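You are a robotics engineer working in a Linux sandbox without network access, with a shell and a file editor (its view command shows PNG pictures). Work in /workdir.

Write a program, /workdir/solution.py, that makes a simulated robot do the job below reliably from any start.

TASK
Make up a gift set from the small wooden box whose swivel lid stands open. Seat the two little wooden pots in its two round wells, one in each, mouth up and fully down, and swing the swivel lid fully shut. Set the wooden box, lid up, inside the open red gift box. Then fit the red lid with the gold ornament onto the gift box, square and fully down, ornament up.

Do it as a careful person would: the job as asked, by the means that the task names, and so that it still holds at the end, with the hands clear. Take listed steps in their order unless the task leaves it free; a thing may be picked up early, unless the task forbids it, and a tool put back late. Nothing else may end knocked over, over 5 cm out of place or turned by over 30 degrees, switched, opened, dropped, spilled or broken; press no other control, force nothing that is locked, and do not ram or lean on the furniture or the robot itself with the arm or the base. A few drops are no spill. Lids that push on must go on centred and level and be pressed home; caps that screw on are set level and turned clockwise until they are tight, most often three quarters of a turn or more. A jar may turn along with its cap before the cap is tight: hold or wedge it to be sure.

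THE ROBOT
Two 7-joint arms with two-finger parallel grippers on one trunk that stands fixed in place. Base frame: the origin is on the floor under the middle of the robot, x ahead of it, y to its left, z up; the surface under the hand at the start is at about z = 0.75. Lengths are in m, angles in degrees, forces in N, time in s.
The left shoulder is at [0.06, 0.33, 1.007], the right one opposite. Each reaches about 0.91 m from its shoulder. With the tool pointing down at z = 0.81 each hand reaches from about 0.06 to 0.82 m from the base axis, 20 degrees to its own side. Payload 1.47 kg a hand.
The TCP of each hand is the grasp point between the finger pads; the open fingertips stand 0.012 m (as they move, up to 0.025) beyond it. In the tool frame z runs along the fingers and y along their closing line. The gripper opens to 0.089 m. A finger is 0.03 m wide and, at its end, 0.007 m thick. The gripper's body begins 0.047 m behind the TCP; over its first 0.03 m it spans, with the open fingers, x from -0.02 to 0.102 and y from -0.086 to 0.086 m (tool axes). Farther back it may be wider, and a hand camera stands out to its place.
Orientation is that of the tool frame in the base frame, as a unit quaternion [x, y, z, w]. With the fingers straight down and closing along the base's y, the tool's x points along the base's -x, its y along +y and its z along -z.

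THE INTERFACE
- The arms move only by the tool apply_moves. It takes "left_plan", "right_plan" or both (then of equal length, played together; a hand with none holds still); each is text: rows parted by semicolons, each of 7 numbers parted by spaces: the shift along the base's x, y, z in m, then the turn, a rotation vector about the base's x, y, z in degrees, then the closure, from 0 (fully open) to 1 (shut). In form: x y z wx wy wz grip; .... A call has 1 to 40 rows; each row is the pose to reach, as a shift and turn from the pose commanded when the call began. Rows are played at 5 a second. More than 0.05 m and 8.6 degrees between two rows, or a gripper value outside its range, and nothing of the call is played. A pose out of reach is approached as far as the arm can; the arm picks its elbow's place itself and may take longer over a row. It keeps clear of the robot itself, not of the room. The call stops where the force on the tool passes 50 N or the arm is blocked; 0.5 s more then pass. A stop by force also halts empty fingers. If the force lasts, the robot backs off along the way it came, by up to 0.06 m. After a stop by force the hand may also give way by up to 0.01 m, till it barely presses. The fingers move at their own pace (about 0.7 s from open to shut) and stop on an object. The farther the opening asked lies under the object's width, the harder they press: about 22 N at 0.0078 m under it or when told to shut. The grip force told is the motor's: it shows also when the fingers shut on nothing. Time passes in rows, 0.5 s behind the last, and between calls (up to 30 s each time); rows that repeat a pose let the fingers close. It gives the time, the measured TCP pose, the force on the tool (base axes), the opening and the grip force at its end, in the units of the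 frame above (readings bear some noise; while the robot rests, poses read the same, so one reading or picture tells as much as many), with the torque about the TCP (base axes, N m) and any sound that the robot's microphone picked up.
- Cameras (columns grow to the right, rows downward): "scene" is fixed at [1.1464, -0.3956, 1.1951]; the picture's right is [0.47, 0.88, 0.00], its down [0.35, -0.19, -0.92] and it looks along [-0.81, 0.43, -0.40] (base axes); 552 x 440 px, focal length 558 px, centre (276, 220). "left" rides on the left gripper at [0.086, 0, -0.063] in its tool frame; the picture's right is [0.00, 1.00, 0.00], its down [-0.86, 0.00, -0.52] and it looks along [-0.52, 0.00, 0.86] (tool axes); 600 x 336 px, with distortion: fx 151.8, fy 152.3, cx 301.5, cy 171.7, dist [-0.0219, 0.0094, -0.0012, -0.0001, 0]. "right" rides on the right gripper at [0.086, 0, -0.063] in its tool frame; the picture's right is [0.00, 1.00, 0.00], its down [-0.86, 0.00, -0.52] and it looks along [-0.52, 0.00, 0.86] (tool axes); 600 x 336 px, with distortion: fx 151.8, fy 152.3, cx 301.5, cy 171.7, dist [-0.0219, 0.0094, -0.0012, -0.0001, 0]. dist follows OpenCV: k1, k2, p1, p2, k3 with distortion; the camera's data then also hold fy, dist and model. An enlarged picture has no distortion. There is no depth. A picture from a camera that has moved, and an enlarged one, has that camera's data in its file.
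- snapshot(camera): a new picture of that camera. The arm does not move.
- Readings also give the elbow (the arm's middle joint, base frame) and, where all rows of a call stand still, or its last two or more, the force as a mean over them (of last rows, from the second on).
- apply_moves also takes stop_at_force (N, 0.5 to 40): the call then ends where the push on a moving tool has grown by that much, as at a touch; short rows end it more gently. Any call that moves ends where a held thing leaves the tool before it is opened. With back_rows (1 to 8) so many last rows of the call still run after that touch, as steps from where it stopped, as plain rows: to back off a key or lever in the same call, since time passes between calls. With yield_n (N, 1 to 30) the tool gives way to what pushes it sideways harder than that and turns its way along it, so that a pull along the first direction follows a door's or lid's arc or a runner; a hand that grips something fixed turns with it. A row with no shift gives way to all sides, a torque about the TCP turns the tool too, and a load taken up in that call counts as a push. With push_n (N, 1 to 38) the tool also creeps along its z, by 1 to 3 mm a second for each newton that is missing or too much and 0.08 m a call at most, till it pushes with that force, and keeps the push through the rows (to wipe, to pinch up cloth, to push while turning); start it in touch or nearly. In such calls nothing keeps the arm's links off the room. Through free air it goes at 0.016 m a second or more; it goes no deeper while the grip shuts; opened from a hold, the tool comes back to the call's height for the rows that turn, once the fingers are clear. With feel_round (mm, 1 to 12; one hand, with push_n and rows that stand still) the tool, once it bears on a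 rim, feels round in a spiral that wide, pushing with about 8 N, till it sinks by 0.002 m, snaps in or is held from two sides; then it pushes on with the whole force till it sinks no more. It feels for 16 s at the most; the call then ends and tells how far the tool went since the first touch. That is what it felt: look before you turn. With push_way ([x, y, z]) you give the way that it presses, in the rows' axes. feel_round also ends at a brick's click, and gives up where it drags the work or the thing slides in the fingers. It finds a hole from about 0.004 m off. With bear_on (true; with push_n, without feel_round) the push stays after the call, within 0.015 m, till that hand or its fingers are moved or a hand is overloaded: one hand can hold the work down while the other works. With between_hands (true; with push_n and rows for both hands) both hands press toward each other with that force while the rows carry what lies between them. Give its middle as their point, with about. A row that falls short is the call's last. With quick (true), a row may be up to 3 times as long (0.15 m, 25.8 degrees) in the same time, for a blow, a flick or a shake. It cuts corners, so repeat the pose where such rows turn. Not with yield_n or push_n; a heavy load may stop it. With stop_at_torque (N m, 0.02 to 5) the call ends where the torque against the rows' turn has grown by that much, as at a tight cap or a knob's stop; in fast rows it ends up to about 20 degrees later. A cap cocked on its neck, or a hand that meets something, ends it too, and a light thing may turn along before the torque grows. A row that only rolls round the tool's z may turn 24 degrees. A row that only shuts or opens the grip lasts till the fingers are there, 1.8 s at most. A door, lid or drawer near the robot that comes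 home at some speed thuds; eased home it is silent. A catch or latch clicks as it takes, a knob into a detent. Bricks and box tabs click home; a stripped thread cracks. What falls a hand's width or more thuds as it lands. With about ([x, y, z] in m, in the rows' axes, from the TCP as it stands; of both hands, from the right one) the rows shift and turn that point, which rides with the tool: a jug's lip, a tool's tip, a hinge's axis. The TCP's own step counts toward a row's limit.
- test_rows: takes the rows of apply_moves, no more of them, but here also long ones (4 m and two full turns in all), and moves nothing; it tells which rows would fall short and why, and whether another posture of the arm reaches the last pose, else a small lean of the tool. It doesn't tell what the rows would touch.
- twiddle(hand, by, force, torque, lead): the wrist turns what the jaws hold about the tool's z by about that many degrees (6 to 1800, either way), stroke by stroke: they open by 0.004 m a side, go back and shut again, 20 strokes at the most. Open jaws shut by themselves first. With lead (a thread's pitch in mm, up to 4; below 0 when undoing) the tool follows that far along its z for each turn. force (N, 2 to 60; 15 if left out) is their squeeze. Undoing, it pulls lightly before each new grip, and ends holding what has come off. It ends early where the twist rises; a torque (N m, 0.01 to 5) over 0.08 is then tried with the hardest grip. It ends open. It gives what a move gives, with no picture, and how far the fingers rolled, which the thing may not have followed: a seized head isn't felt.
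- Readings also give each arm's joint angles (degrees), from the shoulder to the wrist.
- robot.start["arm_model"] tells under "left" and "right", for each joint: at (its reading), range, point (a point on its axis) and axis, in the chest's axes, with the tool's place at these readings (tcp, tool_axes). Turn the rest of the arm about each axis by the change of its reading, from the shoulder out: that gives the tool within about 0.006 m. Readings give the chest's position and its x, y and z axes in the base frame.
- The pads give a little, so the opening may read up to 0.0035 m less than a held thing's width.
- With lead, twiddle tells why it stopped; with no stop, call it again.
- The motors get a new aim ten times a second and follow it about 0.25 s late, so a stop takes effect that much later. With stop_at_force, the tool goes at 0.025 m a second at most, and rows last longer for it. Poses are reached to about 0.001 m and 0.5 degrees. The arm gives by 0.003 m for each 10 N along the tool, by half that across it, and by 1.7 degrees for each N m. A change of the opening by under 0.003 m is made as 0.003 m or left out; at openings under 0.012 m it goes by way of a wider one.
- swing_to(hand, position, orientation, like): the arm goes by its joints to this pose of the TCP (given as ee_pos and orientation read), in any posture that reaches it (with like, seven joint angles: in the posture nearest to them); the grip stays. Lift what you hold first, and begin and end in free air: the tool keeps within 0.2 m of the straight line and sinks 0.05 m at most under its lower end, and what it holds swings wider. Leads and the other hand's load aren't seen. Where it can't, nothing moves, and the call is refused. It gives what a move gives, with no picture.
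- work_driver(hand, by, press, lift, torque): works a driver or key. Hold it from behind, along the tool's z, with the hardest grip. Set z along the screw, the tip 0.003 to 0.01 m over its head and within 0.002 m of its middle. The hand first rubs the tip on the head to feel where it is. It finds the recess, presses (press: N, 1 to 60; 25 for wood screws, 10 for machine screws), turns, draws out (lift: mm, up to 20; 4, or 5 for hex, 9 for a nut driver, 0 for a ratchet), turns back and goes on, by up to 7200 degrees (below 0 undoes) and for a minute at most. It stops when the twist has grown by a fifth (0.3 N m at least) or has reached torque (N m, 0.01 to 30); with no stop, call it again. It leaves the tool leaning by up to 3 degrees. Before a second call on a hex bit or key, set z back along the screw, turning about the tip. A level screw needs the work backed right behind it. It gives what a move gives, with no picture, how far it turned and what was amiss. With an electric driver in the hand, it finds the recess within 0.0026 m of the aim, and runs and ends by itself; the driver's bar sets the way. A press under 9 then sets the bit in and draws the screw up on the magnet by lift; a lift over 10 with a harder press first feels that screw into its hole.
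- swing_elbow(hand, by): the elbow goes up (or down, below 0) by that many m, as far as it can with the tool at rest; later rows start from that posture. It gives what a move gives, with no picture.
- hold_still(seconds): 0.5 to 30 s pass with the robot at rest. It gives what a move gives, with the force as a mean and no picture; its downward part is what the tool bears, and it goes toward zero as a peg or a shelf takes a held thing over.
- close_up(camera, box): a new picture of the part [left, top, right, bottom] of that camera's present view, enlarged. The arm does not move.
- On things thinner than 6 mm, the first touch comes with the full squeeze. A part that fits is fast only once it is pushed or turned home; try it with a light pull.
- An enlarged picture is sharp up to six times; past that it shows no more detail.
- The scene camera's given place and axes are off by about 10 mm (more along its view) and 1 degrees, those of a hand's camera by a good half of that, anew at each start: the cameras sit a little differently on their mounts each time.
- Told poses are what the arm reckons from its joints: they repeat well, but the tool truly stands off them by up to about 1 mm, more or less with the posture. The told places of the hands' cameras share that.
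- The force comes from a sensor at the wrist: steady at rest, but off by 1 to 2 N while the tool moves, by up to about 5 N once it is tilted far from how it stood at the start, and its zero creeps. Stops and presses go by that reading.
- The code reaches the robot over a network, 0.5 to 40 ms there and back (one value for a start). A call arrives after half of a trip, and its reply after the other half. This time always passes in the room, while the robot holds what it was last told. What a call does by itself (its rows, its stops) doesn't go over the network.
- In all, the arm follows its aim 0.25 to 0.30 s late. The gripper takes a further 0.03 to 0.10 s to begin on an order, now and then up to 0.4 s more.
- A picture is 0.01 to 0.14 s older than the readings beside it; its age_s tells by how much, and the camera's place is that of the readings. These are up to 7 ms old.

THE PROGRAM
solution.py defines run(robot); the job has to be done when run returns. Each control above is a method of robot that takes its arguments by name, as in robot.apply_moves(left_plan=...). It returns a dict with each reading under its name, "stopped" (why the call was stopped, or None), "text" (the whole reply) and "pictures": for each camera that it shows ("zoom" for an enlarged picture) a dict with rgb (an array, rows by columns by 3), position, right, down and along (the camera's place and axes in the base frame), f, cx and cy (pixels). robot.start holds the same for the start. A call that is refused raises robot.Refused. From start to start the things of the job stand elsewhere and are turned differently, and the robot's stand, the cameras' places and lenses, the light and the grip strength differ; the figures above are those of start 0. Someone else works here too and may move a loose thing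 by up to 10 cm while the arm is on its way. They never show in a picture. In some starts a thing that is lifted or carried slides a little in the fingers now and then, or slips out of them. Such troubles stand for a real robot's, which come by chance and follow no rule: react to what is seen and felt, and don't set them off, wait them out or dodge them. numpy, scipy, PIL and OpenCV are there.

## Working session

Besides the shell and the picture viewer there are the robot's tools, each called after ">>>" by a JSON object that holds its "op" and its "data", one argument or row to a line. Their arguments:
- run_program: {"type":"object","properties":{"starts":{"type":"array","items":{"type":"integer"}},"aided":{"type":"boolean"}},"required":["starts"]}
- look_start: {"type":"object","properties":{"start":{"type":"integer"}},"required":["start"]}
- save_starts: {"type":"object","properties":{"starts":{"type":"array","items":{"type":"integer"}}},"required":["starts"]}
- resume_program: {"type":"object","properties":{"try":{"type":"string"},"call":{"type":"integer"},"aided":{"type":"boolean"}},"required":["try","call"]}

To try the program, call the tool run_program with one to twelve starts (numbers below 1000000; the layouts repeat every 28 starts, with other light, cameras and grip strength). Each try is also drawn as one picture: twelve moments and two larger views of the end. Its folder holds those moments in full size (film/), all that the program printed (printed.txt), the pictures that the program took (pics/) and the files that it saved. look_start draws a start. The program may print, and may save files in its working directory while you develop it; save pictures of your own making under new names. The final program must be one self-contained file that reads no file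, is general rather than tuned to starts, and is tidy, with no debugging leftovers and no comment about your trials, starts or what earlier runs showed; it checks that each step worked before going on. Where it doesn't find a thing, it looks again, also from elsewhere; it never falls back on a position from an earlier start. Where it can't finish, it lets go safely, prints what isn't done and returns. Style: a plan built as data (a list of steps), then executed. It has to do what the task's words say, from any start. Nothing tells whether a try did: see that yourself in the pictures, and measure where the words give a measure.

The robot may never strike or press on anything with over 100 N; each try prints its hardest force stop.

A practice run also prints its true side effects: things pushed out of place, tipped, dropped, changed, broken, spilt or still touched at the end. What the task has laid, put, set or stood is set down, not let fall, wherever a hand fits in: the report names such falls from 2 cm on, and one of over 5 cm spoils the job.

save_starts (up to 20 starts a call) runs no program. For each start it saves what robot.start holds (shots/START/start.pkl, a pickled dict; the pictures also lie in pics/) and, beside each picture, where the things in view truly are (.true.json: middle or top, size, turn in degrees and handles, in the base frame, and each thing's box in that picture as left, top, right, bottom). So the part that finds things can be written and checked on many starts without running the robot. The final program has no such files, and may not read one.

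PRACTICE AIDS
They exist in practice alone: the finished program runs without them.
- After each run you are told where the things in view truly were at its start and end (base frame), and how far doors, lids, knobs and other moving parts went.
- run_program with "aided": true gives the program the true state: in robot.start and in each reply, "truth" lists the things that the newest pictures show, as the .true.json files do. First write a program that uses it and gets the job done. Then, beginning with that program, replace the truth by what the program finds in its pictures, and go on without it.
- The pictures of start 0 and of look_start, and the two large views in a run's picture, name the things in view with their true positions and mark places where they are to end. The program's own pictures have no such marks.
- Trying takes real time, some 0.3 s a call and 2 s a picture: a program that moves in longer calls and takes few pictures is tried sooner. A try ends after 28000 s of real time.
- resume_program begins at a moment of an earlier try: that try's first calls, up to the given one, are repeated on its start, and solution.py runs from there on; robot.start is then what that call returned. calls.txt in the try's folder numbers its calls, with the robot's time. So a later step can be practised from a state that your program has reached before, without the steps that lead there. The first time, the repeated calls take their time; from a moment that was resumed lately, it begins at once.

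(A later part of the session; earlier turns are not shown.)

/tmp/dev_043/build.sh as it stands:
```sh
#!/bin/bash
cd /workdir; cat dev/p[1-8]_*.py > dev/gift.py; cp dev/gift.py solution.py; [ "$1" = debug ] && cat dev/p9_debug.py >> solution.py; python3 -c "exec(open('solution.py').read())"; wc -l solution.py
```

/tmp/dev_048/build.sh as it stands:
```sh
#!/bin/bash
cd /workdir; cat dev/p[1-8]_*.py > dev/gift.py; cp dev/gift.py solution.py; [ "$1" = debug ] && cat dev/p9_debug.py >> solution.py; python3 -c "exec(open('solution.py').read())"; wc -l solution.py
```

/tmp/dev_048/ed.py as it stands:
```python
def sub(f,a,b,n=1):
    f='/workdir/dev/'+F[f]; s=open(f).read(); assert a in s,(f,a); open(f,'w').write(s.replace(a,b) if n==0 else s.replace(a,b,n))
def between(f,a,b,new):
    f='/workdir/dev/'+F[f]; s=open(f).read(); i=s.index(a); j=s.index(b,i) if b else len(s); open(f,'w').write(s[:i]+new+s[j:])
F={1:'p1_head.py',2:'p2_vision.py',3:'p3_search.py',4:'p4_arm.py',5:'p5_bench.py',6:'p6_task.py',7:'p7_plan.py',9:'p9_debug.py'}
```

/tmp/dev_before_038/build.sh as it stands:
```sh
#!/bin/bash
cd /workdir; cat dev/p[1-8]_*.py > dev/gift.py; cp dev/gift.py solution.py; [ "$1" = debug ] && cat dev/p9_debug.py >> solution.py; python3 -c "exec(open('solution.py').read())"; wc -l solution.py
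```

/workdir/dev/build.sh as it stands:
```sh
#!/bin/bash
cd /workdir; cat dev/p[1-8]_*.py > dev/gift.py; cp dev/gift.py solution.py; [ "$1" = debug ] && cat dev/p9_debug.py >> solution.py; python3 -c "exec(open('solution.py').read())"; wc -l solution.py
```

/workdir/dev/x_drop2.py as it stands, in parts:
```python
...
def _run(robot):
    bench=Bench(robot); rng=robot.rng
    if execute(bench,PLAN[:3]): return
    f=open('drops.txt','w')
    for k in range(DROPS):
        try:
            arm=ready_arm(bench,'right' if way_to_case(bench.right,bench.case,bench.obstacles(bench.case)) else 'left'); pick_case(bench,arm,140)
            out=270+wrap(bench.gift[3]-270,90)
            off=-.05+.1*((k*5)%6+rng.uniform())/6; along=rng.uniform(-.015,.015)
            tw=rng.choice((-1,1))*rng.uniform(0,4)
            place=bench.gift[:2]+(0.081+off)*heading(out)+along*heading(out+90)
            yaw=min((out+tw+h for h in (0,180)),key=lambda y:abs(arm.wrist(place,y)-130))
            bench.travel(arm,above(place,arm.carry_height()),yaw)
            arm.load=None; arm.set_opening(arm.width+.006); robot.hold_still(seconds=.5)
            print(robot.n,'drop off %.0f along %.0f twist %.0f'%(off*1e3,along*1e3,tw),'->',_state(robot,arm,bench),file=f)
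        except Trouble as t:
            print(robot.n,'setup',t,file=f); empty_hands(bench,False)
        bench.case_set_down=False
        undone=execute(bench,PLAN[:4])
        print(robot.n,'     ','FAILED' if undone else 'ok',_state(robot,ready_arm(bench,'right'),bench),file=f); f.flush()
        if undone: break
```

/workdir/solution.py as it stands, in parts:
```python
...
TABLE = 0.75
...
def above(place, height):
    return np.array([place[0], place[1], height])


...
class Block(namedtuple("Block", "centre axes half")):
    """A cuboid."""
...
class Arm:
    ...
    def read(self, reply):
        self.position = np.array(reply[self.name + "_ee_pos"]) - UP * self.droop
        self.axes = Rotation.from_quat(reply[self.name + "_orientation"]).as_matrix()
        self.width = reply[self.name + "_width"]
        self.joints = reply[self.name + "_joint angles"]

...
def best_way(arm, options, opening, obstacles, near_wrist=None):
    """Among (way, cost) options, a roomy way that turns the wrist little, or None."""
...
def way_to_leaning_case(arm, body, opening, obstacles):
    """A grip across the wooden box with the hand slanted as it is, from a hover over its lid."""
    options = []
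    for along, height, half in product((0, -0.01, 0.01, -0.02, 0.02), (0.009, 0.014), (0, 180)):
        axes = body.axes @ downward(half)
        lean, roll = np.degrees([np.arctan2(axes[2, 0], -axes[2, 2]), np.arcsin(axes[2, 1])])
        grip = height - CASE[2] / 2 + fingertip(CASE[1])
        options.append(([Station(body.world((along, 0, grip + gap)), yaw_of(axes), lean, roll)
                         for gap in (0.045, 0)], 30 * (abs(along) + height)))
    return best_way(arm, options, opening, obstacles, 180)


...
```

```bash
cd /workdir && python3 - <<'E'
import sys; sys.path.insert(0,'dev')
from ed import *
sub(5,'''30 * (abs(along) + height)))
    return best_way(arm, options, opening, obstacles, 180)''','''30 * (abs(along) + height)))
    table = Block(above(body.centre, 0), np.eye(3), np.full(3, TABLE))
    return best_way(arm, options, opening, [*obstacles, table], 180)''')
E
dev/build.sh debug; (python3 dev/lean_eval.py '045_*';  python3 dev/lean_eval.py '04[89]_*') | cut -c1-150 > /tmp/l1.txt & python3 dev/lean_eval.py '047_*' | cut -c1-150 > /tmp/l2.txt; wait; cat /tmp/l1.txt /tmp/l2.txt | grep -c ' ok '; cat /tmp/l1.txt /tmp/l2.txt | grep -v ' ok '
sed -e 's/DROPS=6/DROPS=4/' -e 's/off=-.05+.1\*((k\*5)%6+rng.uniform())\/6/off=rng.uniform(-.003,.007)/' dev/x_drop2.py > dev/x_drop3.py; diff dev/x_drop2.py dev/x_drop3.py; cat dev/x_drop3.py >> solution.py
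```

```text
2093 solution.py
42
3 92 right T [ 0.805 29.389  0.   ] from truth 0.93 222 | BAD ('0.84 282', [1.0, 4.2, 2.2], [-3.0, -2.9, -0.9]) 11.3s
6 484 right T [ 0.805 30.668  0.601] from truth 0.97 232 | BAD ('0.97 233', [-0.7, 2.4, 1.8], [0.8, -1.6, 0.1]) 10.3s
2 95 right T [ 0.805 32.735  0.   ] from truth 0.86 308 | BAD ('0.90 324', [-1.6, 2.7, 2.3], [0.9, -0.6, 0.1]) 10.7s
4 340 right T [0.787 0.    0.   ] from truth 0.98 425 | BAD None 11.2s
5 240 right T [0.787 0.    0.   ] from truth 0.97 402 | BAD None 11.5s
8 370 right T [ 0.774 88.984 13.482] from truth 0.00 0 | BAD None 11.2s
2c2
< DROPS=6
---
> DROPS=4
17c17
<             off=-.05+.1*((k*5)%6+rng.uniform())/6; along=rng.uniform(-.015,.015)
---
>             off=rng.uniform(-.003,.007); along=rng.uniform(-.015,.015)
```

>>> {"op": "run_program", "data": {
  "starts": [10,17,2],
  "aided": true
}}

```text
start 10: the program ran to its end; ended at 509 s after 308 calls; force stops 0; side effects: none; picture: runs/051_start10/film.png
truly, at the start (base frame, m): wooden pot middle [0.539, -0.359, 0.758], turned 81.0 degrees; pin end well top [0.651, -0.219, 0.752], turned 35.0 degrees; wooden pot middle [0.514, -0.101, 0.758], turned 150.0 degrees; free end well top [0.689, -0.193, 0.752], turned 35.0 degrees; swivel lid middle [0.596, -0.246, 0.78], turned to 120.0 degrees (shut 0.0, open 135.0); filled wooden box middle [0.67, -0.206, 0.763], turned 35.0 degrees; red gift box top [0.62, 0.03, 0.753], turned 90.0 degrees; red gift box lid middle [0.509, 0.329, 0.777], turned 159.0 degrees; red gift box middle [0.62, 0.03, 0.77], turned 90.0 degrees; wrapped parcel middle [0.813, 0.142, 0.801], turned 89.0 degrees; wrapped parcel middle [0.81, 0.035, 0.801], turned 91.0 degrees; wrapped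 parcel middle [0.811, 0.14, 0.767], turned 89.0 degrees; wrapped parcel middle [0.81, 0.033, 0.767], turned 90.0 degrees; wrapped parcel middle [0.806, -0.081, 0.834], turned 92.0 degrees
truly, at the end (base frame, m): pin end well top [0.619, 0.011, 0.756], turned 90.0 degrees; free end well top [0.619, 0.056, 0.756], turned 90.0 degrees; swivel lid middle [0.619, 0.034, 0.784], turned to 0.0 degrees (shut 0.0, open 135.0); filled wooden box middle [0.619, 0.034, 0.767], turned 90.0 degrees; red gift box top [0.62, 0.032, 0.753], turned 90.0 degrees; red gift box lid middle [0.509, 0.329, 0.777], turned 159.0 degrees; red gift box middle [0.62, 0.032, 0.77], turned 90.0 degrees; wrapped parcel middle [0.806, -0.081, 0.834], turned 92.0 degrees; wrapped parcel middle [0.806, -0.08, 0.801], turned 92.0 degrees; wrapped parcel middle [0.81, 0.035, 0.801], turned 91.0 degrees; wrapped parcel middle [0.804, -0.079, 0.767], turned 93.0 degrees; wrapped parcel middle [0.81, 0.033, 0.767], turned 90.0 degrees; wrapped parcel middle [0.81, -0.184, 0.834], turned 92.0 degrees; wrapped parcel middle [0.866, -0.077, 0.834], turned 91.0 degrees; wrapped parcel middle [0.864, 0.03, 0.801], turned 91.0 degrees; wrapped parcel middle [0.813, 0.142, 0.801], turned 89.0 degrees
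truly, parts that move: swivel lid turns from 0 (shut) to 135 (open) degrees: 120 at the start, -0 to 120.5 on the way, 0 at the end; swivel lid turns from 0 (shut) to 135 (open) degrees: 120 at the start, 120 to 120 on the way, 120 at the end; swivel lid turns from 0 (shut) to 135 (open) degrees: 0 at the start, 0 to 0 on the way, 0 at the end; swivel lid turns from 0 (shut) to 135 (open) degrees: 1.2 at the start, 1.2 to 1.2 on the way, 1.2 at the end; swivel lid turns from 0 (shut) to 135 (open) degrees: 2.3 at the start, 2.3 to 2.3 on the way, 2.3 at the end; swivel lid turns from 0 (shut) to 135 (open) degrees: -0 at the start, -0 to -0 on the way, -0 at the end; swivel lid turns from 0 (shut) to 135 (open) degrees: 1.8 at the start, 1.8 to 1.8 on the way, 1.8 at the end
set the wooden box in the gift box: the right hand cannot get at the wooden box on the rim
cpu 98

start 17: the program ran to its end; ended at 408 s after 253 calls; force stops 0; side effects: none; picture: runs/051_start17/film.png
truly, at the start (base frame, m): wooden pot middle [0.439, -0.024, 0.758], turned 77.0 degrees; pin end well top [0.528, -0.387, 0.752], turned 8.0 degrees; wooden pot middle [0.448, -0.132, 0.758], turned -94.0 degrees; free end well top [0.573, -0.381, 0.752], turned 8.0 degrees; swivel lid middle [0.466, -0.386, 0.78], turned to 120.0 degrees (shut 0.0, open 135.0); filled wooden box middle [0.55, -0.384, 0.763], turned 8.0 degrees; red gift box top [0.57, 0.03, 0.753], turned 90.0 degrees; red gift box lid middle [0.558, 0.379, 0.777], turned 36.0 degrees; red gift box middle [0.57, 0.03, 0.77], turned 90.0 degrees; wrapped parcel middle [0.766, -0.287, 0.868], turned 93.0 degrees; wrapped parcel middle [0.756, -0.081, 0.834], turned 92.0 degrees; wrapped parcel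 middle [0.765, -0.288, 0.834], turned 93.0 degrees; wrapped parcel middle [0.76, 0.035, 0.801], turned 91.0 degrees; wrapped parcel middle [0.756, -0.08, 0.801], turned 92.0 degrees; wrapped parcel middle [0.763, -0.288, 0.801], turned 92.0 degrees; wrapped parcel middle [0.76, -0.184, 0.834], turned 92.0 degrees
truly, at the end (base frame, m): wooden pot middle [0.568, 0.006, 0.765], turned 129.0 degrees; pin end well top [0.569, 0.009, 0.756], turned 90.0 degrees; wooden pot middle [0.568, 0.052, 0.765], turned -25.0 degrees; free end well top [0.569, 0.054, 0.756], turned 90.0 degrees; swivel lid middle [0.569, 0.031, 0.784], turned to 0.3 degrees (shut 0.0, open 135.0); filled wooden box middle [0.569, 0.031, 0.767], turned 90.0 degrees; red gift box top [0.57, 0.032, 0.753], turned 90.0 degrees; red gift box lid middle [0.558, 0.379, 0.777], turned 36.0 degrees; red gift box middle [0.57, 0.032, 0.77], turned 90.0 degrees; wrapped parcel middle [0.756, -0.081, 0.834], turned 92.0 degrees; wrapped parcel middle [0.756, -0.08, 0.801], turned 92.0 degrees; wrapped parcel middle [0.76, 0.035, 0.801], turned 91.0 degrees; wrapped parcel middle [0.754, -0.079, 0.767], turned 93.0 degrees; wrapped parcel middle [0.76, 0.033, 0.767], turned 90.0 degrees; wrapped parcel middle [0.76, -0.184, 0.834], turned 92.0 degrees; wrapped parcel middle [0.816, -0.077, 0.834], turned 91.0 degrees
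truly, parts that move: swivel lid turns from 0 (shut) to 135 (open) degrees: 120 at the start, 0 to 120 on the way, 0.3 at the end; swivel lid turns from 0 (shut) to 135 (open) degrees: 120 at the start, -0 to 120 on the way, 0 at the end; swivel lid turns from 0 (shut) to 135 (open) degrees: 0 at the start, 0 to 0 on the way, 0 at the end; swivel lid turns from 0 (shut) to 135 (open) degrees: 0 at the start, 0 to 0 on the way, 0 at the end; swivel lid turns from 0 (shut) to 135 (open) degrees: 0 at the start, 0 to 0 on the way, 0 at the end; swivel lid turns from 0 (shut) to 135 (open) degrees: 0 at the start, 0 to 0 on the way, 0 at the end; swivel lid turns from 0 (shut) to 135 (open) degrees: 1.9 at the start, 1.9 to 1.9 on the way, 1.9 at the end; swivel lid turns from 0 (shut) to 135 (open) degrees: 0.3 at the start, 0.3 to 0.3 on the way, 0.3 at the end
cpu 74

start 2: the program ran to its end; ended at 507 s after 309 calls; force stops 0; side effects: none; picture: runs/051_start2/film.png
truly, at the start (base frame, m): wooden pot middle [0.499, -0.38, 0.758], turned -105.0 degrees; pin end well top [0.618, -0.225, 0.752], turned 55.0 degrees; wooden pot middle [0.655, -0.33, 0.758], turned 6.0 degrees; free end well top [0.644, -0.188, 0.752], turned 55.0 degrees; swivel lid middle [0.574, -0.269, 0.78], turned to 120.0 degrees (shut 0.0, open 135.0); filled wooden box middle [0.631, -0.207, 0.763], turned 55.0 degrees; red gift box top [0.62, 0.03, 0.753], turned 90.0 degrees; red gift box lid middle [0.538, 0.288, 0.777], turned -174.0 degrees; red gift box middle [0.62, 0.03, 0.77], turned 90.0 degrees; wrapped parcel middle [0.806, -0.081, 0.834], turned 92.0 degrees; wrapped parcel middle [0.81, 0.035, 0.801], turned 91.0 degrees; wrapped parcel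 middle [0.806, -0.08, 0.801], turned 92.0 degrees; wrapped parcel middle [0.813, 0.142, 0.801], turned 89.0 degrees; wrapped parcel middle [0.81, 0.033, 0.767], turned 90.0 degrees; wrapped parcel middle [0.804, -0.079, 0.767], turned 93.0 degrees; wrapped parcel middle [0.811, 0.14, 0.767], turned 89.0 degrees
truly, at the end (base frame, m): pin end well top [0.619, 0.007, 0.756], turned 90.0 degrees; free end well top [0.62, 0.053, 0.756], turned 90.0 degrees; swivel lid middle [0.619, 0.03, 0.784], turned to 0.0 degrees (shut 0.0, open 135.0); filled wooden box middle [0.619, 0.03, 0.767], turned 90.0 degrees; red gift box top [0.62, 0.031, 0.753], turned 90.0 degrees; red gift box lid middle [0.538, 0.288, 0.777], turned -174.0 degrees; red gift box middle [0.62, 0.031, 0.77], turned 90.0 degrees; wrapped parcel middle [0.806, -0.081, 0.834], turned 92.0 degrees; wrapped parcel middle [0.806, -0.08, 0.801], turned 92.0 degrees; wrapped parcel middle [0.81, 0.035, 0.801], turned 91.0 degrees; wrapped parcel middle [0.804, -0.079, 0.767], turned 93.0 degrees; wrapped parcel middle [0.81, 0.033, 0.767], turned 90.0 degrees; wrapped parcel middle [0.81, -0.184, 0.834], turned 92.0 degrees; wrapped parcel middle [0.866, -0.077, 0.834], turned 91.0 degrees; wrapped parcel middle [0.809, -0.183, 0.801], turned 91.0 degrees; wrapped parcel middle [0.864, 0.03, 0.801], turned 91.0 degrees
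truly, parts that move: swivel lid turns from 0 (shut) to 135 (open) degrees: 120 at the start, -0 to 120.3 on the way, 0 at the end; swivel lid turns from 0 (shut) to 135 (open) degrees: 120 at the start, 120 to 120 on the way, 120 at the end; swivel lid turns from 0 (shut) to 135 (open) degrees: 0 at the start, 0 to 0 on the way, 0 at the end; swivel lid turns from 0 (shut) to 135 (open) degrees: 0 at the start, 0 to 0 on the way, 0 at the end; swivel lid turns from 0 (shut) to 135 (open) degrees: -0 at the start, -0 to -0 on the way, -0 at the end; swivel lid turns from 0 (shut) to 135 (open) degrees: 0 at the start, 0 to 0 on the way, 0 at the end; swivel lid turns from 0 (shut) to 135 (open) degrees: 0.6 at the start, 0.6 to 0.6 on the way, 0.6 at the end
set the wooden box in the gift box: the right hand cannot get at the wooden box on the rim
set the wooden box in the gift box: the right hand cannot get at the wooden box on the rim
cpu 101
```

```bash
cd /workdir && for s in 10 17 2; do echo == $s; cat runs/051_start$s/drops.txt | cut -c1-125; done; dev/build.sh; awk 'length>100' solution.py; python3 -m pyflakes solution.py 2>&1 | head; python3 -m pycodestyle --max-line-length=100 solution.py 2>&1 | head
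```

```text
== 10
99 drop off 4 along -12 twist -0 -> box [0.608, -0.067, 0.794] yaw 90.0 tilt 44 axis [0.0, -0.69, 0.72] lid 1.2
135       ok box [0.621, 0.03, 0.767] yaw 90.0 tilt 0 axis [0.0, 0.0, 1.0] lid -0.0
144 setup the wooden box slipped out of the fingers
180       ok box [0.62, 0.031, 0.767] yaw 91.0 tilt 0 axis [0.0, 0.0, 1.0] lid 0.0
190 drop off -2 along 8 twist 1 -> box [0.626, -0.032, 0.794] yaw 90.0 tilt 37 axis [0.0, 0.6, 0.8] lid -0.0
254       ok box [0.621, 0.032, 0.767] yaw 89.0 tilt 0 axis [0.0, 0.0, 1.0] lid 0.3
265 drop off 2 along -12 twist 2 -> box [0.611, -0.068, 0.793] yaw 90.0 tilt 42 axis [0.0, -0.67, 0.74] lid 1.8
306       ok box [0.619, 0.034, 0.767] yaw 90.0 tilt 0 axis [0.0, 0.0, 1.0] lid 0.0
== 17
81 drop off 6 along -13 twist -2 -> box [0.555, -0.066, 0.795] yaw 90.0 tilt 46 axis [0.0, -0.72, 0.7] lid 0.0
116       ok box [0.57, 0.031, 0.767] yaw 90.0 tilt 0 axis [0.0, 0.0, 1.0] lid 0.2
126 drop off 5 along 2 twist 1 -> box [0.573, -0.066, 0.794] yaw 90.0 tilt 45 axis [0.0, -0.7, 0.71] lid 1.9
161       ok box [0.57, 0.03, 0.767] yaw 90.0 tilt 0 axis [0.0, 0.0, 1.0] lid 0.1
171 drop off 2 along -11 twist -3 -> box [0.557, -0.066, 0.794] yaw 90.0 tilt 44 axis [0.0, -0.7, 0.71] lid 0.3
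206       ok box [0.569, 0.031, 0.767] yaw 90.0 tilt 0 axis [0.0, 0.0, 1.0] lid 0.0
216 drop off 6 along -10 twist 1 -> box [0.561, -0.067, 0.793] yaw 90.0 tilt 42 axis [0.0, -0.67, 0.74] lid 1.4
251       ok box [0.569, 0.031, 0.767] yaw 90.0 tilt 0 axis [0.0, 0.0, 1.0] lid 0.3
== 2
86 drop off -2 along 4 twist -3 -> box [0.624, -0.031, 0.793] yaw 88.0 tilt 34 axis [0.0, 0.56, 0.83] lid 0.0
150       ok box [0.622, 0.03, 0.767] yaw 90.0 tilt 0 axis [0.0, 0.0, 1.0] lid 0.1
162 drop off -2 along 11 twist -2 -> box [0.635, -0.031, 0.793] yaw 89.0 tilt 35 axis [0.0, 0.58, 0.82] lid -0.0
211       ok box [0.62, 0.03, 0.767] yaw 90.0 tilt 0 axis [0.0, 0.0, 1.0] lid 0.1
223 drop off 5 along 9 twist -1 -> box [0.628, -0.069, 0.793] yaw 90.0 tilt 42 axis [0.0, -0.66, 0.75] lid 0.0
260       ok box [0.618, 0.029, 0.767] yaw 90.0 tilt 0 axis [0.0, 0.0, 1.0] lid 0.0
270 drop off 3 along -2 twist -3 -> box [0.616, -0.066, 0.794] yaw 90.0 tilt 45 axis [0.0, -0.71, 0.71] lid 0.6
307       ok box [0.619, 0.03, 0.767] yaw 90.0 tilt 0 axis [0.0, 0.0, 1.0] lid 0.0
2015 solution.py
python3.13: No module named pyflakes
python3.13: No module named pycodestyle
```

```bash
cd /workdir && timeout 560 python3 dev/mock.py move+slip 0 14
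```

```text
move+slip 12 clean of 14 
0 ok ['32 slipped 0', '119 moved gift', '123 HIT gift'] ['the pot slipped out of the fingers']
2 FAIL ['82 slipped case', '113 moved gift'] ['the wooden box slipped out of the fingers', 'the wooden box does not stand in the gift box', 'the wooden box is not where it was']
```

```bash
cd /workdir && timeout 560 python3 dev/mock.py move+slip 2
```

```text
  # 82 slipped case run>execute>attempt><lambda>>pack_case>pick_case>pick_up>move>follow>play
set the wooden box in the gift box: the wooden box slipped out of the fingers
  # 113 moved gift run>execute>attempt><lambda>>pack_case>stand_load>feel>play
set the wooden box in the gift box: the wooden box does not stand in the gift box
set the wooden box in the gift box: the wooden box is not where it was
The gift set is made up.
[6.200e-01 3.000e-02 7.500e-01 8.995e+01 0.000e+00] [ 5.55000e-01 -4.30000e-02  7.90000e-01  1.04645e+02  0.00000e+00
  0.00000e+00] [ 5.55000e-01 -4.30000e-02  7.94000e-01 -2.55323e+02  0.00000e+00
  0.00000e+00] [[ 6.2000e-01  7.0000e-03  7.6100e-01 -3.4494e+01  0.0000e+00]
 [ 6.2000e-01  5.2000e-02  7.6100e-01  1.6995e+02  0.0000e+00]] 0.42

2 FAIL ['82 slipped case', '113 moved gift'] []
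```

```bash
cd /workdir && dev/build.sh && python3 - <<'E'
import ast,re,collections
s=open('solution.py').read(); t=ast.parse(s)
words=collections.Counter(re.findall(r'[A-Za-z_]\w*',s))
defs=[n.name for n in ast.walk(t) if isinstance(n,(ast.FunctionDef,ast.ClassDef))]
defs+=[n.id for b in t.body if isinstance(b,ast.Assign) for n in ast.walk(b) if isinstance(n,ast.Name) and isinstance(n.ctx,ast.Store)]
defs+=[a.asname or a.name for b in t.body if isinstance(b,(ast.Import,ast.ImportFrom)) for a in b.names]
print('unused',[d for d in defs if words[d]<2])
for f in ast.walk(t):
    if isinstance(f,ast.FunctionDef):
        st={n.id for n in ast.walk(f) if isinstance(n,ast.Name) and isinstance(n.ctx,ast.Store)}|{a.arg for a in f.args.args}
        ld={n.id for n in ast.walk(f) if isinstance(n,ast.Name) and isinstance(n.ctx,ast.Load)}
        u=st-ld-{'_','self','cls'}
        if u: print(f.name,u)
print([l for l in s.split('\n') if len(l)>100 or l!=l.rstrip()])
print(re.findall(r'.*(?:truth|open\(|pickle|debug|trial).*',s))
E
cp solution.py /tmp/final_052.py; rm -rf /tmp/dev_052; cp -r dev /tmp/dev_052; md5sum solution.py
```

```text
2015 solution.py
unused ['run']
let_go {'bench'}
outline {'eye'}
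[]
['    def is_open(spot):']
c891ee5ed201fe11460836864ee95e3e  solution.py
```

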